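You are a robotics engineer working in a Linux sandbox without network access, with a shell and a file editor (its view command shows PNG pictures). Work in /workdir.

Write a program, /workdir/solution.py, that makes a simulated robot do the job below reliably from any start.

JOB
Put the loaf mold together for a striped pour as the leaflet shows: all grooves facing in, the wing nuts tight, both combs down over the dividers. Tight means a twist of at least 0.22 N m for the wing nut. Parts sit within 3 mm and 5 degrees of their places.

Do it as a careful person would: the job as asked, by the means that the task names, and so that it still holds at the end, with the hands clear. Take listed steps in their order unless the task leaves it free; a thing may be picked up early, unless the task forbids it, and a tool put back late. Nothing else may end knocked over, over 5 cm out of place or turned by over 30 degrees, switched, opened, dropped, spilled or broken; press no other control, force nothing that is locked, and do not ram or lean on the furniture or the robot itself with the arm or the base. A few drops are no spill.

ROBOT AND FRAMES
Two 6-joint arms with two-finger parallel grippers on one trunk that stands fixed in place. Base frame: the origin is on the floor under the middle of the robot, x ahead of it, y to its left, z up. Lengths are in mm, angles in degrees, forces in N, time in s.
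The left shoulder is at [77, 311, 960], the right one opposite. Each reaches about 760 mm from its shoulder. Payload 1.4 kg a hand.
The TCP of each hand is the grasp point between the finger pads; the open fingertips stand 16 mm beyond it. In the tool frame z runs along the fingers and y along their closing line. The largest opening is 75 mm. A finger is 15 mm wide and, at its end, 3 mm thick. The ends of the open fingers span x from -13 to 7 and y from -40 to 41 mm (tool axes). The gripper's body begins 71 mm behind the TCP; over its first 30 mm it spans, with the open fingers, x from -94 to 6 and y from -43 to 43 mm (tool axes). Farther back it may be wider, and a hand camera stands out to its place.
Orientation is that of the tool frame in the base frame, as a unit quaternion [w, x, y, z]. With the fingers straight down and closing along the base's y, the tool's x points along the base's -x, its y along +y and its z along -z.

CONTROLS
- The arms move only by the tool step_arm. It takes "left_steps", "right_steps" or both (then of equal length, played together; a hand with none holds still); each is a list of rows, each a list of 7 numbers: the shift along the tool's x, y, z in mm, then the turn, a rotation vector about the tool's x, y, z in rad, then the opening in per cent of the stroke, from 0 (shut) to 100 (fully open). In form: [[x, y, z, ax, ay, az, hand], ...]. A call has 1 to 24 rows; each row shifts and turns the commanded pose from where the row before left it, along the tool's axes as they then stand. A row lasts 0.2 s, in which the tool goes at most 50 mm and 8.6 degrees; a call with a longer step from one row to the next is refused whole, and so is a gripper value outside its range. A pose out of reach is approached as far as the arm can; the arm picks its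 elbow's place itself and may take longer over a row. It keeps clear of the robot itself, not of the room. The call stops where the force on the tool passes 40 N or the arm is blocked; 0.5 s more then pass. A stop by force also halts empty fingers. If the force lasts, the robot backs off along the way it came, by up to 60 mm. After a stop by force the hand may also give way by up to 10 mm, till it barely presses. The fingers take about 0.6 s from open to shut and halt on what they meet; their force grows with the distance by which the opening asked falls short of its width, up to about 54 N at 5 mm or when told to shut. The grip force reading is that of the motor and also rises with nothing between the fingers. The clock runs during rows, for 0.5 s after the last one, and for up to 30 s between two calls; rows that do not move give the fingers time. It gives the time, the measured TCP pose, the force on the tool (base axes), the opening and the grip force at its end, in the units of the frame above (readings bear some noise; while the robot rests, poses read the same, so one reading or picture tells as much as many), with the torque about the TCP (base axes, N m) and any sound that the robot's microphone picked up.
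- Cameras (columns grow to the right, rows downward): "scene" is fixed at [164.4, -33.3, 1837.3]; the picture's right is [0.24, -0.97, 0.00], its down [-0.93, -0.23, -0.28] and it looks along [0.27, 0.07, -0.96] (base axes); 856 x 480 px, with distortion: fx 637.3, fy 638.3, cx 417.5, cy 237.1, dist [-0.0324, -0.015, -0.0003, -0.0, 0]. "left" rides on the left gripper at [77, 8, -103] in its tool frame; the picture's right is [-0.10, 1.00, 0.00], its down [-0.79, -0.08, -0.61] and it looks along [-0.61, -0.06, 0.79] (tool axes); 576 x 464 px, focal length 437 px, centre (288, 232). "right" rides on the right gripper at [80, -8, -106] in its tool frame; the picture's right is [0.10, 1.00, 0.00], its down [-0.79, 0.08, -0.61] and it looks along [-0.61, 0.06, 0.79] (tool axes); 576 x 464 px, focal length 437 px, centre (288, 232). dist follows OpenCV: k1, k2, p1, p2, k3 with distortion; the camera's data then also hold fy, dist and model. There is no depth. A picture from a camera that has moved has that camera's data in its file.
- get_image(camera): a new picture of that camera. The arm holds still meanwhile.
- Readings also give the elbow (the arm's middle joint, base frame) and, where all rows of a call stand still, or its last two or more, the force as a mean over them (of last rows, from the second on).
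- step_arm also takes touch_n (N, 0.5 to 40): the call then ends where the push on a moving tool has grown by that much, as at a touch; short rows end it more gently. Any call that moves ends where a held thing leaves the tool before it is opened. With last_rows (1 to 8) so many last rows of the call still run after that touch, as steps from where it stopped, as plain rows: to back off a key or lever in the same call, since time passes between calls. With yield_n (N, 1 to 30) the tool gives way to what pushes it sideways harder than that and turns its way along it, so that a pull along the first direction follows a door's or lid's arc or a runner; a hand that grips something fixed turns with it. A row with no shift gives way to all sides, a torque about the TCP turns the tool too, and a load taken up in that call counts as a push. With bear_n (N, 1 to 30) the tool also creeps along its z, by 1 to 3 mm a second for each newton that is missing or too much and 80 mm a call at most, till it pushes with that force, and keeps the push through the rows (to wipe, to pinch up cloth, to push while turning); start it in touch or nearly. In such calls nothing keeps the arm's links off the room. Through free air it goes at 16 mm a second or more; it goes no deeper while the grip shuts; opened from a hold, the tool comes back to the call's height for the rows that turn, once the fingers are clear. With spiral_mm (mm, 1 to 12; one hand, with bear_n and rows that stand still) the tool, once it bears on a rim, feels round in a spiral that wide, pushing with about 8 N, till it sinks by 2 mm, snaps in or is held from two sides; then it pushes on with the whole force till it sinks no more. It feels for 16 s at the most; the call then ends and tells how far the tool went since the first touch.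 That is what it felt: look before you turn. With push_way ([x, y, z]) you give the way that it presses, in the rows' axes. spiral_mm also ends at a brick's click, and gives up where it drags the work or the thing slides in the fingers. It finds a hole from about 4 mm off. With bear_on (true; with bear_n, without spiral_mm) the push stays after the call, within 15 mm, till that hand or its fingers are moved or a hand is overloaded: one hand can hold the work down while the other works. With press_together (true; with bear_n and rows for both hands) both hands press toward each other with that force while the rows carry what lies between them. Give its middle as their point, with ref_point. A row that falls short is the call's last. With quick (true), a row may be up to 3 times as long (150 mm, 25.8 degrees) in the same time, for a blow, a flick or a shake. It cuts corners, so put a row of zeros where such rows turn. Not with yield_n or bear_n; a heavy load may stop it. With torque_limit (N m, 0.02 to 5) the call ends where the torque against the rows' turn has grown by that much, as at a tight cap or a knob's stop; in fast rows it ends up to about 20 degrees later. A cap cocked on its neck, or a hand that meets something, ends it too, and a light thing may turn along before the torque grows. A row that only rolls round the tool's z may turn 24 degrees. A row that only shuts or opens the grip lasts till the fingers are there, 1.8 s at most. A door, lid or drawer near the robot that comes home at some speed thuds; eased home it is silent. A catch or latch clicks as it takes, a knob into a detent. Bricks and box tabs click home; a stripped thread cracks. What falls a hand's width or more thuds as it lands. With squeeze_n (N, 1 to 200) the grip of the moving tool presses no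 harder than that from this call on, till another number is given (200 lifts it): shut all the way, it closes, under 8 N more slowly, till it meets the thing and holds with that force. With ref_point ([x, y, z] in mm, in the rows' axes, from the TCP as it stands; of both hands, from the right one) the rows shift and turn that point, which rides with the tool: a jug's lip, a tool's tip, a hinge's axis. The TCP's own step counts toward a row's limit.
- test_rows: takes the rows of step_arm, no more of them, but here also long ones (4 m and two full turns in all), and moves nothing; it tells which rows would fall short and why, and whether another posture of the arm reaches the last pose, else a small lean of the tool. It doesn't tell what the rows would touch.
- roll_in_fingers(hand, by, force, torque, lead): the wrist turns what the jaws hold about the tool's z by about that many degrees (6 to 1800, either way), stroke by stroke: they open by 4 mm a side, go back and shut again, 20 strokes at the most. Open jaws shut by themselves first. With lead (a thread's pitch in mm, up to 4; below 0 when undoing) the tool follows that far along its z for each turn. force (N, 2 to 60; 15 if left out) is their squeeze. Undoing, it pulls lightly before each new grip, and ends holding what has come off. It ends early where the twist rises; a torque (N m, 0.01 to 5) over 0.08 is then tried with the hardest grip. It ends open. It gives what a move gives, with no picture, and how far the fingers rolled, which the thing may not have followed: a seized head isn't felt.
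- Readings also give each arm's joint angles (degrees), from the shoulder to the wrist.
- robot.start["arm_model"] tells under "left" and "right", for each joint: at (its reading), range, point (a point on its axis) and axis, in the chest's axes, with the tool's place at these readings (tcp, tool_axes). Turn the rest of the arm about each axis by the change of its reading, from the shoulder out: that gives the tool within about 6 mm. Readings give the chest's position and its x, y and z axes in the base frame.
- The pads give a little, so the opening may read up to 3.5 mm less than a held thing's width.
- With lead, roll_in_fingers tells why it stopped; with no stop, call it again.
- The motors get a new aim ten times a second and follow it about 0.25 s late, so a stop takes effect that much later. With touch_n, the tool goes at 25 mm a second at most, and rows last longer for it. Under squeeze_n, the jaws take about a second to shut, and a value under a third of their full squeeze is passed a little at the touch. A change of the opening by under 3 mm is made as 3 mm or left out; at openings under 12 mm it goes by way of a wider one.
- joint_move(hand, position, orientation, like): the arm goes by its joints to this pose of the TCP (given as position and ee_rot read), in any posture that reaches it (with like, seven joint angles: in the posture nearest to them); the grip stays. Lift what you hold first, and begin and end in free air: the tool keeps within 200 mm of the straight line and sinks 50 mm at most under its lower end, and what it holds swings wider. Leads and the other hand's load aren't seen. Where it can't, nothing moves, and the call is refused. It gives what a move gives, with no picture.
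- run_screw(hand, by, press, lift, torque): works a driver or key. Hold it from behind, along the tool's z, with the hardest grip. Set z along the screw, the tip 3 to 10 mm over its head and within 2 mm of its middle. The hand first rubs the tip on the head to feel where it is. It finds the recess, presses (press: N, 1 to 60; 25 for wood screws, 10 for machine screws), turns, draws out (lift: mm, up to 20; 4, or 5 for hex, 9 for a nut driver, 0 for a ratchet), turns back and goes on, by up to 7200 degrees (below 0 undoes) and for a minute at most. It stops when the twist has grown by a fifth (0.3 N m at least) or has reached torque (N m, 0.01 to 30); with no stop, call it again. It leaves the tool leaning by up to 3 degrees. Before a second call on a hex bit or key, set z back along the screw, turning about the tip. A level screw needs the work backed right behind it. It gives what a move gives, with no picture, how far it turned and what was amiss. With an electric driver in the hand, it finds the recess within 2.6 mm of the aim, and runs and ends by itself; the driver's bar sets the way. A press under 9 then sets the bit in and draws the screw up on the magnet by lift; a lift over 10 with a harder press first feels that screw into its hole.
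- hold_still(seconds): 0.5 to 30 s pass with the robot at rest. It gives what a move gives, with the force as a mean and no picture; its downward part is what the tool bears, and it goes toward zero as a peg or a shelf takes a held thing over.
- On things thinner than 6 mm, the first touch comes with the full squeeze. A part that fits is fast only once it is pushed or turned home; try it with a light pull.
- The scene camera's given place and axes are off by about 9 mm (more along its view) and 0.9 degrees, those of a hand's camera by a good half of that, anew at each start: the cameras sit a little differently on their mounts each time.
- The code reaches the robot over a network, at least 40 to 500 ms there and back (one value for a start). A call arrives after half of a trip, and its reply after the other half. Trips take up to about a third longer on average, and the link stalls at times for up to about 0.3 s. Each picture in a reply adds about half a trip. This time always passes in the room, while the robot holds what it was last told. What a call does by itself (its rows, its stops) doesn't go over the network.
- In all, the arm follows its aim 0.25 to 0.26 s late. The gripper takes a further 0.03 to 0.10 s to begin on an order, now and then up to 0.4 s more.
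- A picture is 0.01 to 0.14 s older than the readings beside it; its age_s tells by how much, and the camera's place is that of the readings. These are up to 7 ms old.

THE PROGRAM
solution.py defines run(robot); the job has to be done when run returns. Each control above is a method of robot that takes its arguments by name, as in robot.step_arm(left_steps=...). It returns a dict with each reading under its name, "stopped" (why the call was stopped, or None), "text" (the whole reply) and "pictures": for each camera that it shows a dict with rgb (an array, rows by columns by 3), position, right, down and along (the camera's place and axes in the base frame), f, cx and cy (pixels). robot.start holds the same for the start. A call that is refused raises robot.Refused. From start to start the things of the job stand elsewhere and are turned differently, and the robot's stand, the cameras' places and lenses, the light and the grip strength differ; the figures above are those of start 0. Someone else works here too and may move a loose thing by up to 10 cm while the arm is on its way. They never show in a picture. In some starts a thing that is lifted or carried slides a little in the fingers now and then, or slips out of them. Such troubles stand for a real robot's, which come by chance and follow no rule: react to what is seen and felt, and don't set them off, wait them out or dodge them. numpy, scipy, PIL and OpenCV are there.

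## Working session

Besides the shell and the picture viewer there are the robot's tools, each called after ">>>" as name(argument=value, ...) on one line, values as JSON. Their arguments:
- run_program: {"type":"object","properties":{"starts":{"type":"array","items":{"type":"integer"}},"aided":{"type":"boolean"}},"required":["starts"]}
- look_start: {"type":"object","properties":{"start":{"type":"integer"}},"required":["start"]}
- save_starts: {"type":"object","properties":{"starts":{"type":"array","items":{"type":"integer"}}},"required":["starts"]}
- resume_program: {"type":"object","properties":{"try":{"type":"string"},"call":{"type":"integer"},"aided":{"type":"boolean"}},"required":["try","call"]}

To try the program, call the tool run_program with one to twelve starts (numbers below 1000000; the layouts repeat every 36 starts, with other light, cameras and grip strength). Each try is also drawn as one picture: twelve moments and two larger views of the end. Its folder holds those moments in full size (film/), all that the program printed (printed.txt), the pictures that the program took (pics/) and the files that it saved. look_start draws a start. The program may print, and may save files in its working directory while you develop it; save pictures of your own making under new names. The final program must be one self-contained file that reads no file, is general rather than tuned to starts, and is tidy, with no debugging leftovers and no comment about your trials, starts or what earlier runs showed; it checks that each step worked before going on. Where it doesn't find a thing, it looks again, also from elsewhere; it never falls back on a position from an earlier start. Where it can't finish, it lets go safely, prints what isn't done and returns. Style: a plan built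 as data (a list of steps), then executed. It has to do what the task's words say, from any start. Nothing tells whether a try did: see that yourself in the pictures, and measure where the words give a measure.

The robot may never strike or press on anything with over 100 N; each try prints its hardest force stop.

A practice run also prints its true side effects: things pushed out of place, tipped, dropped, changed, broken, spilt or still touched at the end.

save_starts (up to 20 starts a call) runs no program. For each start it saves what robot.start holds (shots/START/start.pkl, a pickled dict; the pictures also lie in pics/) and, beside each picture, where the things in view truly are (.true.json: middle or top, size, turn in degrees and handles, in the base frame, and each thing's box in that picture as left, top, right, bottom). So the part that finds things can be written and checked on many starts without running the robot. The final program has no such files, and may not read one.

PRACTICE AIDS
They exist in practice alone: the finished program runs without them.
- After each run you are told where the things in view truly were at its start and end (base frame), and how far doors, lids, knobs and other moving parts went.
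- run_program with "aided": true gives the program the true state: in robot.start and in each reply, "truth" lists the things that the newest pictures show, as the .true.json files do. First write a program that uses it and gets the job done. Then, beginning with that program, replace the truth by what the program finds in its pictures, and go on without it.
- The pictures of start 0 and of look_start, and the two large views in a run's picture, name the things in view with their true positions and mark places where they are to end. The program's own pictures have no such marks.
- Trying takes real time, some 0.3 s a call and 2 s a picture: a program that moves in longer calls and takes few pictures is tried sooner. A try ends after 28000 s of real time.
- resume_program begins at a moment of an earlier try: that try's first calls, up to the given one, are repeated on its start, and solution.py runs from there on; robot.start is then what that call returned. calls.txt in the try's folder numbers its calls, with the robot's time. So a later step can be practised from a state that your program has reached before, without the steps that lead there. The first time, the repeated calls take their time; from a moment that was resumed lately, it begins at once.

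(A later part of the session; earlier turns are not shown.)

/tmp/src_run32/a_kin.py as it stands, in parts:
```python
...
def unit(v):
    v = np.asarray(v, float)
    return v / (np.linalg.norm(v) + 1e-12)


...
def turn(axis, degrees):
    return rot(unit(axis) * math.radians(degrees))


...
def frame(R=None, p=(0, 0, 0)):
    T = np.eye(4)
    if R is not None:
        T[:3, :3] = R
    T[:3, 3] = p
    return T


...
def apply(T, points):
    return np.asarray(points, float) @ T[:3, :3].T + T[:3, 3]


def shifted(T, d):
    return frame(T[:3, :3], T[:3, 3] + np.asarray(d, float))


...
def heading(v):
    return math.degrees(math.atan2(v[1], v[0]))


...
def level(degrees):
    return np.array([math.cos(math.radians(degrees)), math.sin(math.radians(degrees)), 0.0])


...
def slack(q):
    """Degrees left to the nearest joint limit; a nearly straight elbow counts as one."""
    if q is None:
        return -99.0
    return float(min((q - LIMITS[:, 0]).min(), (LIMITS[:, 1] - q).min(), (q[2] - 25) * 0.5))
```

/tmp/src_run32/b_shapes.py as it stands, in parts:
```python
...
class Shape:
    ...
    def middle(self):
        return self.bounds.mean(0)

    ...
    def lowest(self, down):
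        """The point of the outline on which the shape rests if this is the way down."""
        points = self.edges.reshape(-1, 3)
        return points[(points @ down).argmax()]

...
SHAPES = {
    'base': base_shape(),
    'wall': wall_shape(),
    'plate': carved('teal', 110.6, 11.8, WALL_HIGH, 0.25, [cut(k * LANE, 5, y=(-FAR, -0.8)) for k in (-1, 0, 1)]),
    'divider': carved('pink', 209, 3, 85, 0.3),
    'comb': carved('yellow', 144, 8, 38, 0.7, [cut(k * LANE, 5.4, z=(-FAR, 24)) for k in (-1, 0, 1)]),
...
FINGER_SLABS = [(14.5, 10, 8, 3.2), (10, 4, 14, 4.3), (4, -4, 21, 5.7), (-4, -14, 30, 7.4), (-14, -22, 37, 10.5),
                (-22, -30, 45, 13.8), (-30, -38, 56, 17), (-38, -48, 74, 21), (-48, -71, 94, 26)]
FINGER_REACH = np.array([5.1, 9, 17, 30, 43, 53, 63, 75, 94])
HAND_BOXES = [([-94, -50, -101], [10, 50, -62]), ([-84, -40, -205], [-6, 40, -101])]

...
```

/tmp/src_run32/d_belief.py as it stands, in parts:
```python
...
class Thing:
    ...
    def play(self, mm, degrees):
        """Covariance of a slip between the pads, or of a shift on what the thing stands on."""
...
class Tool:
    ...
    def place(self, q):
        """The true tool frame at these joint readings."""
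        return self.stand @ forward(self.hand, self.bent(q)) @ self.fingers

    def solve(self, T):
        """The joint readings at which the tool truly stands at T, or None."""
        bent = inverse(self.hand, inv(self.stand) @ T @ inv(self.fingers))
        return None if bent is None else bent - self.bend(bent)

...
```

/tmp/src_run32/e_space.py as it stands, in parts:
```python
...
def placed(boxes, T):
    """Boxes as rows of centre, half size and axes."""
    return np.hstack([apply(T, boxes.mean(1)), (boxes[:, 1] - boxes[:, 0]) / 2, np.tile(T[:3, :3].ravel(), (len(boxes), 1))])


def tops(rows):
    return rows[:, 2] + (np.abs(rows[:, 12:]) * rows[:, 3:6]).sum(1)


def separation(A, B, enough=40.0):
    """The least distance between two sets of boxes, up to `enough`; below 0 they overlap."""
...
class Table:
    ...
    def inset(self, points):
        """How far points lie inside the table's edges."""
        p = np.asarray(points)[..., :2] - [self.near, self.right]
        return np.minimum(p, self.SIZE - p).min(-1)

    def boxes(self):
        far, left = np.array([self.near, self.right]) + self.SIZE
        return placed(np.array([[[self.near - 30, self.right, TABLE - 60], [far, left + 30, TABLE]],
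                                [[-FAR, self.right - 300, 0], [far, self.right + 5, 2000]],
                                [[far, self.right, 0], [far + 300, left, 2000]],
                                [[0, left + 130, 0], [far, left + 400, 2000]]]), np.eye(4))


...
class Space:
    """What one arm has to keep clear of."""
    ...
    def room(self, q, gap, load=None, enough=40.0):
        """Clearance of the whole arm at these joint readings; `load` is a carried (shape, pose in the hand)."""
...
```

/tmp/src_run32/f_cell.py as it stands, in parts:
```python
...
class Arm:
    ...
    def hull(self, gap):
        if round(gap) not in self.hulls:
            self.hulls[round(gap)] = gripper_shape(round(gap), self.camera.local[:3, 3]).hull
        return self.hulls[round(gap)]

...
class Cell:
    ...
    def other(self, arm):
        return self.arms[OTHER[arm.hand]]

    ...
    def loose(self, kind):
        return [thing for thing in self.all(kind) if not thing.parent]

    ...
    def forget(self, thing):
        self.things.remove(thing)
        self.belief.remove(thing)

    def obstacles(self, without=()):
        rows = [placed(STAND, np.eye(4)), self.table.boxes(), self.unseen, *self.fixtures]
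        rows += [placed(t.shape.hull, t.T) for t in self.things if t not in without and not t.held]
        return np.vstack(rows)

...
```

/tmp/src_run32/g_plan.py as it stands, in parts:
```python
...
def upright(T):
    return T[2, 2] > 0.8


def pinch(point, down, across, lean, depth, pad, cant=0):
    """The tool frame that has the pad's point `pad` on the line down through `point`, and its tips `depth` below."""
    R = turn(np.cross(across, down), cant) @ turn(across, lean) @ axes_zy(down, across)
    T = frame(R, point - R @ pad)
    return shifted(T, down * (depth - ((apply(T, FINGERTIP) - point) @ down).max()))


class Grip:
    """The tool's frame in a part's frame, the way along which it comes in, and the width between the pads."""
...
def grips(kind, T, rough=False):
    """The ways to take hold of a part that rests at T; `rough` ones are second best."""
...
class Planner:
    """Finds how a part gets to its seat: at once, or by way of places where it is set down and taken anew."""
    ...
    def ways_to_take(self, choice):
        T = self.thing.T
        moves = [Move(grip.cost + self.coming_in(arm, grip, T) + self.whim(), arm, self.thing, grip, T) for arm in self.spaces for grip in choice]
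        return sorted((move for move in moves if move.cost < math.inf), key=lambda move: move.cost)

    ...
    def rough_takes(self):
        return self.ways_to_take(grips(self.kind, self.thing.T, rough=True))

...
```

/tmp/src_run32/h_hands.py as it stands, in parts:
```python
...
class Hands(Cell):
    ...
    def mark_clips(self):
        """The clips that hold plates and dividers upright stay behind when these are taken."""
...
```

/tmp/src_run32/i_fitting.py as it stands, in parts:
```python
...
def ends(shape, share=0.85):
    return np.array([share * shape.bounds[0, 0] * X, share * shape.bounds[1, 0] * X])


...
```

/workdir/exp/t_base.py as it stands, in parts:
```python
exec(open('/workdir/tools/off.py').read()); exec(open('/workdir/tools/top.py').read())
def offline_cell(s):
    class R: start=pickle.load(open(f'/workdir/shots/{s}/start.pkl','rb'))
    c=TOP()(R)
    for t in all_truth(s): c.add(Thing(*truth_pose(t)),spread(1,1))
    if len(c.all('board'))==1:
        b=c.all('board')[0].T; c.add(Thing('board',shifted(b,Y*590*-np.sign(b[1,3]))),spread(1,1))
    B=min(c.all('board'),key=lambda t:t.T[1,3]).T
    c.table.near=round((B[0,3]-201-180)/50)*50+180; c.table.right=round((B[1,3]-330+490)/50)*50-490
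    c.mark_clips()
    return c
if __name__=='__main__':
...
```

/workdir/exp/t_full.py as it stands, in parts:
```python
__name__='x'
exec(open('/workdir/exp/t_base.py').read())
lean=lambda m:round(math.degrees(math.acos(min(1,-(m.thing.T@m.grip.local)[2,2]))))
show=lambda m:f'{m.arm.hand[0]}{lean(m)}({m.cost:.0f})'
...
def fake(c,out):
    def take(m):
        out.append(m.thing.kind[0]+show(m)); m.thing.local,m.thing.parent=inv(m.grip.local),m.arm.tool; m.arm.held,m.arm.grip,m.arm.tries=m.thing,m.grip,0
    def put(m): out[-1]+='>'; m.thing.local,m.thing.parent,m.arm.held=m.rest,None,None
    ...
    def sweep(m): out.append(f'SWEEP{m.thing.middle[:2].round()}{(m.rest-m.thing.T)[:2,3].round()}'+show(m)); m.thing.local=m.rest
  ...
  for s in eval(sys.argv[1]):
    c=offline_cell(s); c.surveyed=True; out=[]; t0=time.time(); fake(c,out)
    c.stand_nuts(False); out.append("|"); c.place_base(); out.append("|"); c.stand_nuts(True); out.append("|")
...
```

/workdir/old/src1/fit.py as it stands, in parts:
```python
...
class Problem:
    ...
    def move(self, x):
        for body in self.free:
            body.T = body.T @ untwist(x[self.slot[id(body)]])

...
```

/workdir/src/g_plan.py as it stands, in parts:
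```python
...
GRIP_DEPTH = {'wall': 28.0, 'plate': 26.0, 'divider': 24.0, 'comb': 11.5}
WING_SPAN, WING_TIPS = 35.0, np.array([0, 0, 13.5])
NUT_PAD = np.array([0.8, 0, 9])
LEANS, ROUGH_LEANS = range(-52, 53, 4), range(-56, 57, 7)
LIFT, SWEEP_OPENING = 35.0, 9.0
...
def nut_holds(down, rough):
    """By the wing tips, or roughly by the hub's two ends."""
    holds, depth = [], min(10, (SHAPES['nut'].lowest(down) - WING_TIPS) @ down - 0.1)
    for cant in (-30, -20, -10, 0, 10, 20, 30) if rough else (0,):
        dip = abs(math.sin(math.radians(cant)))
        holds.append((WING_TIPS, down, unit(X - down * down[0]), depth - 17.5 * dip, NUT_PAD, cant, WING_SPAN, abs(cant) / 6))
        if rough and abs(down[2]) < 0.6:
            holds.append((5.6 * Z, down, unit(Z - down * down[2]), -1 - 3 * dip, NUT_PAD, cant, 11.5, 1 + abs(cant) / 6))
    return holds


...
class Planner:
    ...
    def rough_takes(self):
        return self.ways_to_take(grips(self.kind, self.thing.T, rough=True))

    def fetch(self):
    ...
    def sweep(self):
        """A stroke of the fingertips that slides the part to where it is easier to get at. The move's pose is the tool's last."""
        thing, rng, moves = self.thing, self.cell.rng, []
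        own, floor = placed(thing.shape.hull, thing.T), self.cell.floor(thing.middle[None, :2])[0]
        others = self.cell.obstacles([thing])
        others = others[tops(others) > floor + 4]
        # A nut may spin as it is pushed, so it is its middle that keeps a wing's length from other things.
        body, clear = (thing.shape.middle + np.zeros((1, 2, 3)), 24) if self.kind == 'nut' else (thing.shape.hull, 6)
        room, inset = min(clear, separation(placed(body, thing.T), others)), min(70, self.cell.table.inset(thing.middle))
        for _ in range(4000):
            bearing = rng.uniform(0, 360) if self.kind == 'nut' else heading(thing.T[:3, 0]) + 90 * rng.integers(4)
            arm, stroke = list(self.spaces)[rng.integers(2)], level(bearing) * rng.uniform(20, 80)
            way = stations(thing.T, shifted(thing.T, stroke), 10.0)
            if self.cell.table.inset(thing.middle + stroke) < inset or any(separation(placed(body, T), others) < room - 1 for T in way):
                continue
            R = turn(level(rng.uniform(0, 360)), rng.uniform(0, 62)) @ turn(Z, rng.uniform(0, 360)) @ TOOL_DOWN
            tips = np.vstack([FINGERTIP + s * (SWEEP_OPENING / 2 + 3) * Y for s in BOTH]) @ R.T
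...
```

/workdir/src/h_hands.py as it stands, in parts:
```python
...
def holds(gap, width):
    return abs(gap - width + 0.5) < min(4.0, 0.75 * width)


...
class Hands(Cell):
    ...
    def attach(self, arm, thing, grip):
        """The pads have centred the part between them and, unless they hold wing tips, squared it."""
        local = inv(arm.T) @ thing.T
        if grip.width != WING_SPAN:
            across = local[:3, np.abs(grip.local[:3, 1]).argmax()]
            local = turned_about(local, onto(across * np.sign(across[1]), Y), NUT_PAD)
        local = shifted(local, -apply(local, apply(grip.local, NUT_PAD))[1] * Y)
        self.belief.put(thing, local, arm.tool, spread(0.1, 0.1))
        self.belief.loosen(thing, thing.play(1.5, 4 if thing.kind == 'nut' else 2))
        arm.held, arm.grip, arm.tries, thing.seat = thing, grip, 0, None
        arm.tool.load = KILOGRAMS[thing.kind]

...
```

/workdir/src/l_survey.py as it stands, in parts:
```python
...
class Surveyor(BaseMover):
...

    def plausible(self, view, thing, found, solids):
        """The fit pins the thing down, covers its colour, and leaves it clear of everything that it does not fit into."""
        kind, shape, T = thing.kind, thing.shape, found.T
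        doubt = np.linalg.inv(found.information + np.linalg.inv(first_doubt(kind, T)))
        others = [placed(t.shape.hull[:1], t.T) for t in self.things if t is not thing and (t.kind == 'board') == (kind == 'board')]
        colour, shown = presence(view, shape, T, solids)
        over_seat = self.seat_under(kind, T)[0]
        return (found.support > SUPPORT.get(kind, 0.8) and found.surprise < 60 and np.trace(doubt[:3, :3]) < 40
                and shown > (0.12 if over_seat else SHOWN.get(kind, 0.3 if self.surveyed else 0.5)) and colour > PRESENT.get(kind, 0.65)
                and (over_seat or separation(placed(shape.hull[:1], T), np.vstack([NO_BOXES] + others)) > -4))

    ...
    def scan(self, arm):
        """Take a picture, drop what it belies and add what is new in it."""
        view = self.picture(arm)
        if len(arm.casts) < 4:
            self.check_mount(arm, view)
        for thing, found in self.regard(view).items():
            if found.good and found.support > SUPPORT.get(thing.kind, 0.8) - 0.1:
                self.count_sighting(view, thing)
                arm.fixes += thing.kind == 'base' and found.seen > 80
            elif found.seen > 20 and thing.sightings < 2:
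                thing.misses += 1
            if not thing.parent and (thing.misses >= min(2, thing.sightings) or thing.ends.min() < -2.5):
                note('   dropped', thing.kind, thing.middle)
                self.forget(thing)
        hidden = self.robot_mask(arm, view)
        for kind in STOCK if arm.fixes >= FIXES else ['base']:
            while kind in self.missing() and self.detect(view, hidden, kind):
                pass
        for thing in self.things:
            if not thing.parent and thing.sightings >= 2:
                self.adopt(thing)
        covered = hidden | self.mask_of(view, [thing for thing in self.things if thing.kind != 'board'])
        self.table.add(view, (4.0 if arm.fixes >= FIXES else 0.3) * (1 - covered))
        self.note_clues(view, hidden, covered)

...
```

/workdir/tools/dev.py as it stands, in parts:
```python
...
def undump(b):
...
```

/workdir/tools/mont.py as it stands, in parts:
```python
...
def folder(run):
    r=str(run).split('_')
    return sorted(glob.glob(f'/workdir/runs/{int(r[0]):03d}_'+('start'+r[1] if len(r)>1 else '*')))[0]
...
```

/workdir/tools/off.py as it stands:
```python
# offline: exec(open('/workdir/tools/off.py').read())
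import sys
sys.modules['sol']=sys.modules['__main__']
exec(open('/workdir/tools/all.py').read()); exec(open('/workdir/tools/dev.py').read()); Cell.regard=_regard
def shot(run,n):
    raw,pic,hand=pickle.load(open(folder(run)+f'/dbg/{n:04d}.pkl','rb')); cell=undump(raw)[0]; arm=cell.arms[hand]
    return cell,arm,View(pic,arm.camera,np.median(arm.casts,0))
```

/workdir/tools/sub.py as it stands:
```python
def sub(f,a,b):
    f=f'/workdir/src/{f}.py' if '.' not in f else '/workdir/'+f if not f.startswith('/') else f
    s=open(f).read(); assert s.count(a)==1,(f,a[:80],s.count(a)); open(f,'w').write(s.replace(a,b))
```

```bash
cd /workdir && cat > exp/t_edge.py <<'E'
__name__='x'
exec(open('/workdir/exp/t_base.py').read())
c=offline_cell(17); c.surveyed=True
nuts=c.all('nut')
for n in nuts[1:]: c.forget(n)
nut=nuts[0]; 
T0=nut.T.copy()
def margin(arm,T,op,sp):
    q=arm.tool.solve(T); 
    if q is None: return -99
    top=arm.tool.solve(shifted(T,LIFT*Z))
    if top is None: return -99
    return min(slack(q)-4,slack(top)-4,sp.room(q,op,None,30)-3,sp.room(top,op,None,30)-6)
rng=np.random.default_rng(0)
for xy,yaw in (((185,-120),142),((185,-120),0),((185,-120),180),((185,-300),30),((185,0),90)):
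  nut.local=frame(turn(Z,yaw)@turn(X,90),[0,0,747.5]); nut.local[:2,3]+=xy-nut.middle[:2]
  obs=np.vstack([placed(STAND,np.eye(4)),c.table.boxes()])
  for bearing in (0,45,-45):
    best=[]
    for arm in c.arms.values():
      sp=Space(arm,obs); sp.obstacles[3,2]-=20
      def f(x):
        op=np.clip(x[3],9,75)
        R=turn(Z,x[0])@turn(Y,x[1])@turn(X,x[2])@TOOL_DOWN
        tips=np.array([FINGERTIP+s*(op/2+1.5)*Y for s in BOTH])@R.T
        k=(tips.mean(1)@level(bearing)).argmin()
        high=tips[k,:,2].min()-tips[...,2].min()
        T=frame(R,[*(nut.middle-tips[k].mean(0))[:2],TABLE+2-tips[...,2].min()])
        own=placed(nut.shape.hull,nut.T)
        first=next(p for p in (shifted(T,-b*level(bearing)) for b in range(8,400,2)) if separation(placed(arm.hull(op),p),own)>3)
        low=(lambda r:(2*r[:,2]-tops(r)).min())(placed(arm.hull(op)[18:],first))
        return min(margin(arm,first,op,sp),low-TABLE,3*(5-high))
      X0=np.column_stack([rng.uniform(-120,120,150),rng.uniform(-50,50,150),rng.normal(0,4,150),rng.uniform(50,90,150)])
      s=np.array([f(x) for x in X0]); frac=(s>0).mean()
      for it in range(7):
        k=np.argsort(-s)[:6]; X1=np.repeat(X0[k],6,0)+rng.normal(0,[10,4,2,5],(36,4)); X0=np.vstack([X0[k],X1]); s=np.r_[s[k],[f(x) for x in X1]]
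      best.append((arm.hand[0],float(round(s.max(),1)),float(round(frac,2)),X0[s.argmax()].round().tolist()))
    print(xy,yaw,bearing,best,flush=True)
E
time python exp/t_edge.py
```

```text
(185, -120) 142 0 [('l', -8.4, 0.0, [48.0, 27.0, 8.0, 56.0]), ('r', -5.4, 0.0, [-41.0, 43.0, 0.0, 64.0])]
(185, -120) 142 45 [('l', -2.5, 0.0, [-12.0, 39.0, -6.0, 63.0]), ('r', 3.6, 0.0, [-37.0, 40.0, -1.0, 100.0])]
(185, -120) 142 -45 [('l', -0.5, 0.0, [32.0, 42.0, 1.0, 56.0]), ('r', 0.8, 0.0, [14.0, 41.0, -1.0, 96.0])]
(185, -120) 0 0 [('l', -11.7, 0.0, [38.0, 47.0, -1.0, 78.0]), ('r', -10.7, 0.0, [58.0, 46.0, 8.0, 70.0])]
(185, -120) 0 45 [('l', 0.1, 0.0, [-8.0, 40.0, -7.0, 52.0]), ('r', 1.6, 0.0, [-23.0, 40.0, -2.0, 72.0])]
(185, -120) 0 -45 [('l', 3.2, 0.01, [24.0, 40.0, -1.0, 83.0]), ('r', 4.4, 0.01, [23.0, 38.0, 0.0, 99.0])]
(185, -120) 180 0 [('l', -14.5, 0.0, [34.0, 48.0, -1.0, 60.0]), ('r', -11.0, 0.0, [-53.0, 43.0, -9.0, 72.0])]
(185, -120) 180 45 [('l', -1.0, 0.0, [-6.0, 41.0, -4.0, 53.0]), ('r', 3.0, 0.0, [-28.0, 39.0, -3.0, 86.0])]
(185, -120) 180 -45 [('l', 1.8, 0.01, [23.0, 41.0, 2.0, 80.0]), ('r', 3.1, 0.0, [19.0, 40.0, -1.0, 71.0])]
(185, -300) 30 0 [('l', -7.3, 0.0, [45.0, 44.0, -5.0, 62.0]), ('r', -5.9, 0.0, [44.0, 44.0, -1.0, 52.0])]
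(185, -300) 30 45 [('l', -13.1, 0.0, [-110.0, -55.0, -12.0, 85.0]), ('r', -0.2, 0.0, [-29.0, 41.0, -1.0, 71.0])]
(185, -300) 30 -45 [('l', -1.2, 0.0, [41.0, 42.0, -6.0, 62.0]), ('r', 5.1, 0.01, [28.0, 39.0, -1.0, 73.0])]
(185, 0) 90 0 [('l', -6.7, 0.0, [64.0, 43.0, 7.0, 70.0]), ('r', -7.5, 0.0, [-62.0, 41.0, -7.0, 73.0])]
(185, 0) 90 45 [('l', 0.4, 0.0, [-29.0, 39.0, -0.0, 66.0]), ('r', 1.2, 0.0, [-27.0, 41.0, -1.0, 82.0])]
(185, 0) 90 -45 [('l', 0.5, 0.0, [32.0, 41.0, -0.0, 88.0]), ('r', 0.3, 0.0, [18.0, 41.0, -3.0, 63.0])]
real	0m33.214s
user	0m32.475s
sys	0m0.166s
```

```bash
cd /workdir && cat tools/sub.py; grep -n "FINGER_SLABS\|FINGER_REACH\|holds(" src/*.py | cut -c1-170; cat > /tmp/e1.py <<'E'
exec(open('/workdir/tools/sub.py').read())
sub('b_shapes','''(-38, -48, 74, 21), (-48, -71, 94, 26)]
FINGER_REACH = np.array([5.1, 9, 17, 30, 43, 53, 63, 75, 94])
HAND_BOXES = [([-94, -50, -101], [10, 50, -62]),''','''(-38, -48, 74, 21), (-48, -62, 84, 25)]
FINGER_REACH = np.array([5.1, 9, 17, 28, 40, 50, 59, 69, 80])
HAND_BOXES = [([-94, -50, -101], [10, 50, -62]),''')
sub('g_plan','''WING_SPAN, WING_TIPS = 35.0, np.array([0, 0, 13.5])''','''WING_SPAN, ASKEW_SPAN, WING_TIPS = 35.0, 34.0, np.array([0, 0, 13.5])''')
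sub('g_plan','''    """By the wing tips, or roughly by the hub's two ends."""
    holds, depth = [], min(10, (SHAPES['nut'].lowest(down) - WING_TIPS) @ down - 0.1)
    for cant in (-30, -20, -10, 0, 10, 20, 30) if rough else (0,):
        dip = abs(math.sin(math.radians(cant)))
        holds.append((WING_TIPS, down, unit(X - down * down[0]), depth - 17.5 * dip, NUT_PAD, cant, WING_SPAN, abs(cant) / 6))
        if rough and abs(down[2]) < 0.6:
            holds.append((5.6 * Z, down, unit(Z - down * down[2]), -1 - 3 * dip, NUT_PAD, cant, 11.5, 1 + abs(cant) / 6))
    return holds
''','''    """By the wing tips; roughly also by the hub's two ends, or askew by whatever the pads meet."""
    nut, wings = SHAPES['nut'], unit(X - down * down[0])
    holds, depth = [], min(10, (nut.lowest(down) - WING_TIPS) @ down - 0.1)
    for cant in range(-30, 31, 10) if rough else (0,):
        dip = abs(math.sin(math.radians(cant)))
        if cant == 0 or depth > WING_SPAN * dip - 2:
            holds.append((WING_TIPS, down, wings, depth - 17.5 * dip, NUT_PAD, cant, WING_SPAN, abs(cant) / 6))
        if rough and abs(down[2]) < 0.6:
            holds.append((5.6 * Z, down, unit(Z - down * down[2]), -1 - 3 * dip, NUT_PAD, cant, 11.5, 1 + abs(cant) / 6))
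    for skew in np.arange(20, 180, 20) if rough else ():
        for cant in (-8, 0, 8):
            depth = (nut.lowest(down) - nut.middle) @ down - 0.5 - abs(cant) / 3
            holds.append((nut.middle, down, turn(down, skew) @ wings, depth, NUT_PAD, cant, ASKEW_SPAN, 6 + abs(cant) / 4))
    return holds
''')
sub('g_plan','''LEANS, ROUGH_LEANS = range(-52, 53, 4), range(-56, 57, 7)''','''LEANS, ROUGH_LEANS = range(-52, 53, 4), (-54, -46, -39.5, *range(-35, 36, 7), 39.5, 46, 54)''')
sub('h_hands','''    return abs(gap - width + 0.5) < min(4.0, 0.75 * width)''','''    return gap > 6 if width == ASKEW_SPAN else abs(gap - width + 0.5) < min(4.0, 0.75 * width)''')
sub('h_hands','''        if grip.width != WING_SPAN:
            across''','''        if grip.width not in (WING_SPAN, ASKEW_SPAN):
            across''')
sub('h_hands','''thing.play(1.5, 4 if thing.kind == 'nut' else 2))
        arm.held''','''thing.play(1.5, 15 if grip.width == ASKEW_SPAN else 4 if thing.kind == 'nut' else 2))
        arm.held''')
sub('h_hands','''unless they hold wing tips, squared it''','''unless they hold a nut's wings, squared it''')
sub('g_plan','''min(70, self.cell.table.inset(thing.middle))''','''min(70, self.cell.table.inset(thing.middle) + 10)''')
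E
python /tmp/e1.py; sed -n 1,50p src/b_shapes.py; sed -n 1,75p src/d_belief.py
```

```text
def sub(f,a,b):
    f=f'/workdir/src/{f}.py' if '.' not in f else '/workdir/'+f if not f.startswith('/') else f
    s=open(f).read(); assert s.count(a)==1,(f,a[:80],s.count(a)); open(f,'w').write(s.replace(a,b))
src/b_shapes.py:164:FINGER_SLABS = [(14.5, 10, 8, 3.2), (10, 4, 14, 4.3), (4, -4, 21, 5.7), (-4, -14, 30, 7.4), (-14, -22, 37, 10.5),
src/b_shapes.py:166:FINGER_REACH = np.array([5.1, 9, 17, 30, 43, 53, 63, 75, 94])
src/b_shapes.py:180:        for hi, lo, back, thick in FINGER_SLABS:
src/b_shapes.py:188:    for fingers in np.split(gripper.hull[:2 * len(FINGER_SLABS)], 2):
src/b_shapes.py:189:        fingers[:, 0, 0], fingers[0, 1, 2] = -FINGER_REACH, TIP
src/g_plan.py:69:def nut_holds(down, rough):
src/g_plan.py:80:def slab_holds(kind, down, rough):
src/g_plan.py:98:    holds = nut_holds(down, rough) if kind == 'nut' else slab_holds(kind, down, rough)
src/g_plan.py:102:    palm = gripper_shape(STROKE, np.array([80.0, 0, -106])).hull[2 * len(FINGER_SLABS):]
src/h_hands.py:17:def holds(gap, width):
src/h_hands.py:180:        if not holds(arm.gap, arm.grip.width) or arm.squeeze < 3:
src/h_hands.py:229:        if not holds(arm.gap, grip.width):
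src/l_survey.py:119:        own = placed(arm.hull(arm.gap)[:2 * len(FINGER_SLABS) + 1], arm.T)


# ---------------------------------------------------------------- shapes of the parts

TABLE = 740.0
BOARD_THICK, BASE_THICK, WALL_HIGH = 8.0, 21.0, 70.0
STUD_X, STUD_Y, STUD_TOP = 78.0, 61.0, 98.0
GROOVE_X, NOTCH_X, NOTCH_DEEP, LANE = 107.0, 33.0, 8.0, 25.0
HUB_RADIUS, HUB_HIGH, WING_THICK = 7.5, 9.6, 3.0
WING = [(7.3, 2.9), (11.6, 4.7), (17.1, 11.2), (17.5, 14.0), (16.0, 18.3), (13.2, 19.2), (9.8, 18.4), (5.6, 9.8)]
BOTH = (-1, 1)
FAR = 999.0


class Shape:
    """Solid boxes, convex edges with their two face normals, and upright rods."""

    def __init__(self, colour, boxes, edges=(), normals=(), rods=(), rounding=0.0):
        self.colour, self.rods, self.rounding = colour, list(rods), rounding
        self.boxes = np.array(boxes, float).reshape(-1, 2, 3)
        self.edges = np.array(edges, float).reshape(-1, 2, 3)
        self.normals = np.array(normals, float).reshape(-1, 2, 3)
        self.bounds = np.array([self.boxes[:, 0].min(0), self.boxes[:, 1].max(0)])
        self.hull = self.bounds[None]

    @property
    def middle(self):
        return self.bounds.mean(0)

    @property
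    def corners(self):
        return np.array([[self.bounds[i, 0], self.bounds[j, 1], self.bounds[k, 2]]
                         for i in (0, 1) for j in (0, 1) for k in (0, 1)])

    def lowest(self, down):
        """The point of the outline on which the shape rests if this is the way down."""
        points = self.edges.reshape(-1, 3)
        return points[(points @ down).argmax()]

    def add_edges(self, edges, normals):
        self.edges = np.concatenate([self.edges, edges])
        self.normals = np.concatenate([self.normals, normals])

    def add_ring(self, centre, radius, face, rim=False, sides=12):
        """The mouth of an upright hole, or the rim of an upright cylinder, on the face with this normal."""
        points = np.array([centre + radius * 1.02 * level(360 * k / sides) for k in range(sides + 1)])
        self.add_edges(np.stack([points[:-1], points[1:]], 1),
                       [[face, level(360 * (k + 0.5) / sides) if rim else face] for k in range(sides)])




# ---------------------------------------------------------------- what is believed about the world

class Thing:
    """A part, a board or a camera, placed in the world or on a parent."""

    size = 6

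    def __init__(self, kind, local, parent=None):
        self.kind, self.shape, self.local, self.parent = kind, SHAPES.get(kind), local, parent
        self.sightings = self.misses = self.failures = self.votes = 0
        self.seat, self.nominal, self.ends, self.drawn, self.eyes = None, None, np.zeros(2), False, []

    @property
    def T(self):
        return self.local if self.parent is None else self.parent.T @ self.local

    @property
    def middle(self):
        return apply(self.T, self.shape.middle)

    @property
    def held(self):
        return isinstance(self.parent, Tool)

    def nudge(self, x):
        self.local = self.local @ untwist(x)

    def play(self, mm, degrees):
        """Covariance of a slip between the pads, or of a shift on what the thing stands on."""
        if self.held:
            firm = 0.6 if self.kind == 'nut' else 0.08
            return spread(mm * np.array([1, firm, 1]), degrees * np.array([firm, 1, firm]), inv(self.local) @ frame(None, 5 * Z))
        if self.kind == 'nut' and self.T[2, 2] < 0.8:
            return spread(mm * np.array([1, 0.7, 1]), degrees * np.array([1.5, 1, 1.5]), frame(None, 5 * Z))
        return spread(mm * np.array([1, 1, 0.05]), degrees * np.array([0.05, 0.05, 1]), frame(self.T[:3, :3].T, self.shape.middle))


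class Tool:
    """A hand's true frame: its joint readings, corrected by a model of the arm's errors."""

    size = 28
    OFFSET, PLAY, SAG, STAND, FINGERS = slice(0, 6), slice(6, 12), slice(12, 16), slice(16, 22), slice(22, 28)
    PLAY_SPREAD = 0.12
    SPREAD = np.concatenate([[1, 1.2, 1.2, 2, 2, 2.5], [PLAY_SPREAD] * 6, [0.04, 0.06, 0.3, 0.4],
                             [7, 5, 5], np.radians([0.3, 0.5, 0.3]), [1.5] * 3, np.radians([0.4] * 3)])

    def __init__(self, hand, q):
        self.hand, self.q, self.load, self.parent = hand, q, 0.0, None
        self.errors = np.zeros(self.size)
        self.errors[self.SAG] = 0.05, 0.08, 0.4, 0.5
        self.nudge(0)

    def nudge(self, x):
        self.errors = self.errors + x
        self.stand = frame(None, shoulder(self.hand)) @ untwist(self.errors[self.STAND]) @ frame(None, -shoulder(self.hand))
        self.fingers = untwist(self.errors[self.FINGERS])
        self.T = self.place(self.q)

    def torques(self, q):
        """Rough gravity torques in N m on the second to the fifth joint."""
        a = np.radians(q)
        pitch, yaw = a[1] + a[2] + a[3] - math.pi, a[4] - math.pi / 2
        hand = 0.65 + 1.7 * self.load
        wrist = -(1.0 + 0.7 * self.load + hand * math.cos(yaw)) * math.sin(pitch) + 0.1
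        elbow = wrist + (4.5 + 2.5 * self.load) * math.sin(a[1] + a[2] - FORE_BEND)
        return np.array([elbow + (7.6 + 2.6 * self.load) * math.sin(a[1]), elbow, wrist, -hand * math.sin(yaw) * math.cos(pitch)])

    def bend(self, q):
        bend = self.errors[self.OFFSET] + self.errors[self.PLAY]
        bend[1:5] += self.errors[self.SAG] * self.torques(q)
        return bend

    def bent(self, q):
```

```bash
cd /workdir && cat > /tmp/e2.py <<'E'
exec(open('/workdir/tools/sub.py').read())
sub('b_shapes','(-48, -62, 84, 25)]','(-48, -71, 94, 26)]')
sub('l_survey','''    def plausible(self''','''    def doubled(self, thing, T):
        """Another thing of its kind is believed to be at this very place."""
        return any(other is not thing and np.linalg.norm(other.middle - apply(T, thing.shape.middle)) < 12 for other in self.all(thing.kind))

    def plausible(self''')
sub('l_survey','''colour > PRESENT.get(kind, 0.65)
                and (over_seat or''','''colour > PRESENT.get(kind, 0.65)
                and not self.doubled(thing, T) and (over_seat or''')
sub('l_survey','''or thing.ends.min() < -2.5):''','''or thing.ends.min() < -2.5 or self.doubled(thing, thing.T)):''')
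E
python /tmp/e2.py; cat > exp/t_state.py <<'E'
import sys; A=sys.argv[1:]; sys.argv=['x']
exec(open('/workdir/exp/t_full.py').read())
c=undump(open(folder(A[0])+f'/ckpt/{int(A[1]):04d}.pkl','rb').read())[0]; c.__class__=TOP()
for nut in c.loose('nut'):
    if upright(nut.T): continue
    t0=time.time(); P=Planner(c,nut); R=P.rough_takes()
    print(nut.middle.round(),round(heading(nut.T[:3,0])),round(nut.T[2,2],2),len(P.takes),len(R),[(show(m),m.grip.width) for m in R[:6]],f'{time.time()-t0:.1f}s')
    if not R: m=P.sweep(); print('  sweep',m and ((m.rest-nut.T)[:2,3].round(),show(m)),f'{time.time()-t0:.1f}s')
E
python exp/t_state.py 32_125 69; python exp/t_state.py 32_128 100;  python exp/t_state.py 32_128 240
```

```text
[225.  29. 749.] 43 -0.06 3 108 [('l21(3)', 35.0), ('l40(5)', 11.5), ('r12(5)', 11.5), ('l36(5)', 11.5), ('l17(6)', 35.0), ('l41(6)', 11.5)] 1.1s
[ 307. -422.  756.] 92 -0.04 3 294 [('r0(2)', 11.5), ('r7(2)', 11.5), ('r7(3)', 11.5), ('r14(3)', 11.5), ('r14(3)', 11.5), ('r17(3)', 35.0)] 0.9s
[ 190. -110.  748.] 143 0.01 0 1 [('r48(11)', 11.5)] 1.1s
[ 186. -266.  748.] 88 -0.04 0 5 [('r31(9)', 11.5), ('r30(9)', 11.5), ('r31(9)', 11.5), ('r33(9)', 11.5), ('r31(9)', 11.5)] 0.9s
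[ 279. -418.  756.] 12 -0.02 14 149 [('r7(3)', 11.5), ('r0(3)', 35.0), ('r7(4)', 35.0), ('r14(4)', 35.0), ('r7(4)', 35.0), ('r14(4)', 35.0)] 0.9s
[ 208. -326.  747.] 2 -0.5 0 0 [] 1.2s
  sweep None 3.4s
[ 280. -477.  755.] 163 -0.48 17 324 [('r0(2)', 11.5), ('r7(2)', 11.5), ('r7(3)', 11.5), ('r14(3)', 11.5), ('r14(3)', 11.5), ('r21(3)', 11.5)] 0.9s
[ 362. -528.  748.] 144 -0.01 22 287 [('r7(3)', 11.5), ('r0(3)', 11.5), ('r14(3)', 11.5), ('r21(3)', 11.5), ('r7(3)', 11.5), ('r28(3)', 11.5)] 0.9s
[ 209. -325.  746.] 2 -0.5 0 0 [] 0.9s
  sweep None 3.0s
```

```bash
cd /workdir && cat > exp/t_why.py <<'E'
import sys; A=sys.argv[1:]; sys.argv=['x']
exec(open('/workdir/exp/t_full.py').read())
c=undump(open(folder(A[0])+f'/ckpt/{int(A[1]):04d}.pkl','rb').read())[0]; c.__class__=TOP()
nut=min(c.loose('nut'),key=lambda n:np.linalg.norm(n.middle[:2]-eval(A[2])))
P=Planner(c,nut); rows=[]
for g in grips('nut',nut.T,True):
  for arm,sp in P.spaces.items():
    T=g.at(nut.T); q=arm.tool.solve(T); top=arm.tool.solve(shifted(T,LIFT*Z))
    if min(slack(q),slack(top))<=4: continue
    m=min(sp.room(q,g.opening,None,12)-3,sp.room(top,g.opening,None,12)-6)
    rows.append((m,g,arm,T,sp))
rows.sort(key=lambda r:-r[0])
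for w in (35.,34.,11.5):
  for m,g,arm,T,sp in [r for r in rows if r[1].width==w][:5]:
    H=placed(arm.hull(g.opening),T)
    lim=sorted((round(separation(H[i:i+1],sp.obstacles[j:j+1],12),1),i,j) for i in range(len(H)) for j in range(len(sp.obstacles)) )[:4]
    print(w,round(m,1),arm.hand[0],'z',T[:3,2].round(2),'y',T[:3,1].round(2),'x',T[:3,0].round(2),[(float(a),i,sp.obstacles[j,:3].round().astype(int).tolist()) for a,i,j in lim])
print([(t.kind,t.middle.round().tolist()) for t in c.things if t.kind in('base','divider','board')])
E
python exp/t_why.py 32_125 69 '190,-110'; python exp/t_why.py 32_128 240 '209,-325'
```

```text
35.0 -1.1 l z [-0.46 -0.37 -0.81] y [-0.79  0.59  0.17] x [-0.41 -0.72  0.56] [(2.4, 0, [508, 12, 706]), (4.6, 1, [508, 12, 706]), (4.6, 2, [508, 12, 706]), (4.6, 3, [508, 12, 706])]
35.0 -1.1 r z [-0.46 -0.37 -0.81] y [-0.79  0.59  0.17] x [-0.41 -0.72  0.56] [(2.4, 0, [508, 12, 706]), (4.6, 1, [508, 12, 706]), (4.6, 2, [508, 12, 706]), (4.6, 3, [508, 12, 706])]
35.0 -1.9 r z [-0.4  -0.28 -0.87] y [-0.79  0.59  0.17] x [-0.46 -0.76  0.46] [(2.5, 0, [508, 12, 706]), (5.4, 1, [508, 12, 706]), (6.6, 2, [508, 12, 706]), (6.9, 17, [46, 0, 852])]
35.0 -2.8 r z [-0.34 -0.19 -0.92] y [-0.79  0.59  0.17] x [-0.51 -0.78  0.35] [(2.6, 0, [508, 12, 706]), (3.2, 17, [46, 0, 852]), (4.6, 16, [46, 0, 852]), (6.1, 1, [508, 12, 706])]
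35.0 -3.9 l z [-0.49 -0.43 -0.76] y [-0.79  0.59  0.17] x [-0.37 -0.68  0.63] [(-0.9, 18, [228, 25, 749]), (-0.2, 8, [508, 12, 706]), (0.0, 7, [508, 12, 706]), (0.9, 6, [508, 12, 706])]
34.0 -3.3 r z [-0.46 -0.15 -0.87] y [-0.54  0.83  0.14] x [-0.7  -0.54  0.46] [(2.3, 18, [406, -18, 750]), (2.6, 18, [338, -90, 799]), (3.5, 0, [508, 12, 706]), (3.8, 20, [46, 0, 852])]
34.0 -5.1 r z [-0.48 -0.31 -0.82] y [-0.55  0.84  0.  ] x [-0.69 -0.45  0.57] [(-2.1, 18, [406, -18, 750]), (4.5, 0, [508, 12, 706]), (4.5, 9, [508, 12, 706]), (6.9, 1, [508, 12, 706])]
34.0 -5.1 r z [-0.56  0.18 -0.81] y [0.12 0.98 0.14] x [-0.82  0.02  0.57] [(0.9, 18, [338, -90, 799]), (1.8, 18, [406, -18, 750]), (2.9, 20, [46, 0, 852]), (3.1, 19, [338, -90, 799])]
34.0 -5.1 r z [-0.47 -0.44 -0.76] y [-0.54  0.83 -0.14] x [-0.69 -0.35  0.63] [(-2.1, 18, [406, -18, 750]), (1.7, 16, [508, 12, 706]), (1.7, 17, [508, 12, 706]), (2.4, 14, [508, 12, 706])]
34.0 -6.2 r z [-0.42 -0.41 -0.81] y [-0.54  0.83 -0.14] x [-0.73 -0.38  0.57] [(-3.2, 20, [46, 0, 852]), (3.0, 18, [406, -18, 750]), (3.5, 9, [508, 12, 706]), (5.6, 10, [508, 12, 706])]
11.5 2.3 r z [-0.74  0.07 -0.67] y [-0.52 -0.69  0.5 ] x [ 0.43 -0.72 -0.55] [(6.5, 0, [508, 12, 706]), (7.8, 18, [46, 0, 852]), (9.6, 13, [46, 0, 852]), (9.6, 14, [46, 0, 852])]
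11.5 -3.1 r z [-0.7   0.02 -0.71] y [-0.52 -0.69  0.5 ] x [ 0.48 -0.72 -0.5 ] [(-0.1, 18, [46, 0, 852]), (3.0, 17, [46, 0, 852]), (3.9, 16, [46, 0, 852]), (5.2, 15, [46, 0, 852])]
11.5 -3.3 l z [-0.57 -0.16 -0.81] y [ 0.52  0.69 -0.5 ] x [-0.64  0.7   0.31] [(-0.3, 18, [406, -18, 750]), (6.7, 9, [508, 12, 706]), (9.5, 10, [508, 12, 706]), (10.9, 20, [46, 0, 852])]
11.5 -4.4 r z [-0.47  0.16 -0.87] y [ 0.59  0.79 -0.17] x [-0.66  0.59  0.46] [(-1.4, 20, [46, 0, 852]), (3.3, 19, [396, -207, 791]), (3.4, 18, [396, -207, 791]), (6.1, 18, [406, -18, 750])]
11.5 -4.6 r z [-0.56  0.04 -0.83] y [ 0.56  0.75 -0.34] x [-0.61  0.66  0.44] [(-1.6, 18, [406, -18, 750]), (3.3, 18, [396, -207, 791]), (5.9, 19, [396, -207, 791]), (7.4, 20, [46, 0, 852])]
[('base', [406.0, -18.0, 789.0]), ('divider', [396.0, -207.0, 791.0]), ('divider', [397.0, -247.0, 790.0]), ('divider', [398.0, -287.0, 790.0]), ('board', [373.0, -304.0, 744.0]), ('board', [372.0, 275.0, 744.0])]
35.0 -8.7 r z [-0.17 -0.01 -0.98] y [ 0.98  0.04 -0.17] x [-0.04  1.   -0.  ] [(-5.7, 9, [367, -366, 740]), (-0.4, 10, [367, -366, 740]), (2.2, 9, [508, -48, 706]), (3.5, 8, [46, 0, 852])]
35.0 -8.7 r z [-0.17 -0.01 -0.98] y [-0.98 -0.04  0.17] x [ 0.04 -1.    0.  ] [(-5.7, 0, [367, -366, 740]), (-0.4, 1, [367, -366, 740]), (0.5, 17, [46, 0, 852]), (2.2, 0, [508, -48, 706])]
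35.0 -8.8 r z [-0.17 -0.13 -0.98] y [-0.98 -0.04  0.17] x [ 0.06 -0.99  0.12] [(-5.8, 0, [367, -366, 740]), (-1.0, 1, [367, -366, 740]), (-1.0, 17, [46, 0, 852]), (-0.1, 18, [46, 0, 852])]
35.0 -8.8 r z [-0.18  0.11 -0.98] y [ 0.98  0.04 -0.17] x [-0.02  0.99  0.12] [(-5.8, 9, [367, -366, 740]), (-1.0, 10, [367, -366, 740]), (2.1, 9, [508, -48, 706]), (3.7, 11, [367, -366, 740])]
35.0 -8.8 r z [-0.17 -0.13 -0.98] y [ 0.98  0.04 -0.17] x [-0.06  0.99 -0.12] [(-5.8, 9, [367, -366, 740]), (-0.5, 10, [367, -366, 740]), (2.1, 9, [508, -48, 706]), (3.0, 8, [46, 0, 852])]
34.0 -1.0 r z [-0.19 -0.45 -0.87] y [-0.78  0.61 -0.14] x [-0.59 -0.66  0.46] [(2.0, 0, [367, -366, 740]), (3.0, 9, [508, -48, 706]), (4.3, 20, [46, 0, 852]), (5.1, 1, [367, -366, 740])]
34.0 -2.3 r z [-0.26 -0.52 -0.81] y [-0.78  0.61 -0.14] x [-0.56 -0.6   0.57] [(0.7, 15, [367, -366, 740]), (0.9, 14, [367, -366, 740]), (2.0, 0, [367, -366, 740]), (2.5, 16, [367, -366, 740])]
34.0 -6.8 r z [-0.15 -0.19 -0.97] y [-0.79  0.61  0.  ] x [-0.59 -0.77  0.24] [(-3.8, 0, [367, -366, 740]), (-0.4, 20, [46, 0, 852]), (-0.2, 18, [392, -309, 791]), (0.7, 1, [367, -366, 740])]
34.0 -6.8 r z [-0.11 -0.34 -0.93] y [-0.95  0.3  -0.  ] x [-0.28 -0.89  0.36] [(-3.8, 0, [367, -366, 740]), (-0.0, 1, [367, -366, 740]), (0.5, 18, [46, 0, 852]), (0.6, 17, [46, 0, 852])]
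34.0 -6.9 r z [-0.22 -0.28 -0.93] y [-0.79  0.61  0.  ] x [-0.57 -0.74  0.36] [(-3.9, 0, [367, -366, 740]), (-0.2, 18, [392, -309, 791]), (-0.0, 1, [367, -366, 740]), (0.9, 8, [392, -309, 791])]
11.5 -16.0 r z [ 0.  0. -1.] y [-0.02  1.    0.  ] x [-1.   -0.02 -0.  ] [(-10.0, 20, [46, 0, 852]), (-10.0, 21, [46, 0, 852]), (-6.8, 18, [392, -309, 791]), (-6.6, 18, [392, -349, 791])]
11.5 -28.7 r z [-0.12 -0.   -0.99] y [-0.02  1.    0.  ] x [-0.99 -0.02  0.12] [(-25.7, 20, [46, 0, 852]), (-18.3, 18, [392, -309, 791]), (-18.1, 18, [392, -349, 791]), (-18.1, 18, [392, -349, 791])]
11.5 -30.1 r z [-0.23 -0.49 -0.84] y [-0.02  0.87 -0.5 ] x [-0.97  0.1   0.21] [(-27.1, 18, [392, -309, 791]), (-23.2, 20, [46, 0, 852]), (-9.1, 8, [392, -309, 791]), (-0.9, 21, [46, 0, 852])]
11.5 -30.9 r z [-0.12 -0.18 -0.98] y [-0.02  0.98 -0.17] x [-0.99 -0.    0.12] [(-27.9, 20, [46, 0, 852]), (-19.1, 18, [392, -309, 791]), (-16.1, 21, [46, 0, 852]), (-12.0, 18, [392, -349, 791])]
11.5 -33.4 r z [-0.23 -0.34 -0.91] y [-0.02  0.94 -0.34] x [-0.97  0.06  0.23] [(-30.4, 18, [392, -309, 791]), (-22.8, 20, [46, 0, 852]), (-5.1, 18, [392, -349, 791]), (-5.1, 18, [392, -349, 791])]
[('base', [355.0, -31.0, 789.0]), ('board', [367.0, -366.0, 744.0]), ('divider', [392.0, -349.0, 791.0]), ('divider', [392.0, -309.0, 791.0]), ('divider', [392.0, -349.0, 791.0]), ('board', [372.0, 276.0, 744.0])]
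```

```bash
cd /workdir && cat > /tmp/e3.py <<'E'
exec(open('/workdir/tools/sub.py').read())
sub('g_plan','''    for skew in np.arange(20, 180, 20) if rough else ():
        for cant in (-8, 0, 8):
            depth = (nut.lowest(down) - nut.middle) @ down - 0.5 - abs(cant) / 3
            holds.append((nut.middle, down, turn(down, skew) @ wings, depth, NUT_PAD, cant, ASKEW_SPAN, 6 + abs(cant) / 4))
    return holds
''','''    return holds


def askew_grip(down, skew, lean, cant, lift):
    """The pads close on a nut from any side, with the lower fingertip just off the floor, and hold whatever they meet."""
    nut, across = SHAPES['nut'], turn(down, skew) @ unit(X - down * down[0])
    reach = nut.edges.reshape(-1, 3) @ across
    point, opening = nut.middle + across * ((reach.max() + reach.min()) / 2 - nut.middle @ across), np.ptp(reach) + 10
    depth = (nut.lowest(down) - point) @ down - lift - (opening / 2 + 2) * abs(math.sin(math.radians(cant)))
    return Grip(pinch(point, down, across, lean, depth, NUT_PAD, cant), down, ASKEW_SPAN, lift / 2 + abs(cant) / 3, opening - ASKEW_SPAN)
''')
sub('g_plan','''    """By the wing tips; roughly also by the hub's two ends, or askew by whatever the pads meet."""
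    nut, wings = SHAPES['nut'], unit(X - down * down[0])
    holds, depth = [], min(10, (nut.lowest(down) - WING_TIPS) @ down - 0.1)''','''    """By the wing tips, or roughly by the hub's two ends."""
    holds, depth = [], min(10, (SHAPES['nut'].lowest(down) - WING_TIPS) @ down - 0.1)''')
sub('g_plan','''(WING_TIPS, down, wings, depth - 17.5 * dip''','''(WING_TIPS, down, unit(X - down * down[0]), depth - 17.5 * dip''')
sub('g_plan','''        return self.ways_to_take(grips(self.kind, self.thing.T, rough=True))
''','''        takes = self.ways_to_take(grips(self.kind, self.thing.T, rough=True))
        if self.kind == 'nut' and (not takes or takes[0].cost > 8 or self.thing.failures > 1):
            choice = self.cell.rng.uniform([0, -52, -10, 0], [360, 52, 10, 2.5], (4000, 4))
            takes = sorted(takes + self.ways_to_take([askew_grip(-self.thing.T[2, :3], *row) for row in choice]), key=lambda move: move.cost)
        return takes
''')
sub('g_plan','lift / 2 + abs(cant) / 3','3 + lift / 2 + abs(cant) / 3')
E
python /tmp/e3.py;  python exp/t_state.py 32_125 69; python exp/t_state.py 32_128 100;  python exp/t_state.py 32_128 240
```

```text
[225.  29. 749.] 43 -0.06 3 21 [('l21(3)', 35.0), ('l40(5)', 11.5), ('r12(5)', 11.5), ('l36(5)', 11.5), ('l17(6)', 35.0), ('l41(6)', 11.5)] 0.4s
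[ 307. -422.  756.] 92 -0.04 3 67 [('r0(2)', 11.5), ('r7(2)', 11.5), ('r7(3)', 11.5), ('r14(3)', 11.5), ('r14(3)', 11.5), ('r17(3)', 35.0)] 0.3s
[ 190. -110.  748.] 143 0.01 0 7 [('r34(9)', 34.0), ('r32(9)', 34.0), ('r32(10)', 34.0), ('r34(10)', 34.0), ('l34(10)', 34.0), ('r48(11)', 11.5)] 3.8s
[ 186. -266.  748.] 88 -0.04 0 5 [('r31(9)', 11.5), ('r30(9)', 11.5), ('r31(9)', 11.5), ('r33(9)', 11.5), ('r31(9)', 11.5)] 2.5s
[ 279. -418.  756.] 12 -0.02 14 36 [('r7(3)', 11.5), ('r0(3)', 35.0), ('r7(4)', 35.0), ('r14(4)', 35.0), ('r7(4)', 35.0), ('r14(4)', 35.0)] 0.3s
[ 208. -326.  747.] 2 -0.5 0 1 [('r34(11)', 34.0)] 2.6s
[ 280. -477.  755.] 163 -0.48 17 66 [('r0(2)', 11.5), ('r7(2)', 11.5), ('r7(3)', 11.5), ('r14(3)', 11.5), ('r14(3)', 11.5), ('r21(3)', 11.5)] 0.3s
[ 362. -528.  748.] 144 -0.01 22 71 [('r7(3)', 11.5), ('r0(3)', 11.5), ('r14(3)', 11.5), ('r21(3)', 11.5), ('r7(3)', 11.5), ('r28(3)', 11.5)] 0.3s
[ 209. -325.  746.] 2 -0.5 0 2 [('r33(10)', 34.0), ('r32(11)', 34.0)] 2.9s
```

```bash
cd /workdir && python - <<'E'
exec(open('/workdir/tools/sub.py').read())
sub('g_plan','(4000, 4))','(10000, 4))')
sub('exp/t_base.py','def offline_cell(s):','def offline_cell(s,off=(0,0)):')
sub('exp/t_base.py','''    c.mark_clips()
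''','''    for t in c.things: t.local=shifted(t.local,(*off,0))
    c.table.near+=off[0]; c.table.right+=off[1]
    c.mark_clips()
''')
sub('exp/t_full.py','c=offline_cell(s);','c=offline_cell(s,eval(sys.argv[2]) if len(sys.argv)>2 else (0,0));')
sub('exp/t_full.py',"out.append(m.thing.kind[0]+show(m));","out.append(m.thing.kind[0]+show(m)+'~'*(m.grip.width==ASKEW_SPAN));")
E
export OMP_NUM_THREADS=1 OPENBLAS_NUM_THREADS=1
(python exp/t_full.py '[17,9,20,8,25,24,33,0,30,34,2]' '(-15,5)' > /tmp/o1.txt 2>&1 &) ; python exp/t_full.py '[33,0,3,4,13,15,14,28]' '(15,-8)' > /tmp/o2.txt 2>&1; cut -c1-330 /tmp/o1.txt /tmp/o2.txt
```

```text
Traceback (most recent call last):
  File "/workdir/exp/t_full.py", line 23, in <module>
    try: c.fit(seat)
         ~~~~~^^^^^^
  File "/workdir/src/z_job.py", line 45, in fit
    self.pick_for(seat)
    ~~~~~~~~~~~~~^^^^^^
  File "/workdir/src/z_job.py", line 52, in pick_for
    if not self.first_of(((planner.direct(seat) for planner in planners), self.take),
           ~~~~~~~~~~~~~^^^^^^^^^^^^^^^^^^^^^^^^^^^^^^^^^^^^^^^^^^^^^^^^^^^^^^^^^^^^^
  File "/workdir/src/z_job.py", line 17, in first_of
    action(move)
    ~~~~~~^^^^^^
  File "/workdir/exp/t_full.py", line 8, in take
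    out.append(m.thing.kind[0]+show(m)+'~'*(m.grip.width==ASKEW_SPAN)); m.thing.local,m.thing.parent=inv(m.grip.local),m.arm.tool; m.arm.held,m.arm.grip,m.arm.tries=m.thing,m.grip,0
                                       ~~~^^~~~~~~~~~~~~~~~~~~~~~~~~~
TypeError: can't multiply sequence by non-int of type 'numpy.bool'
```

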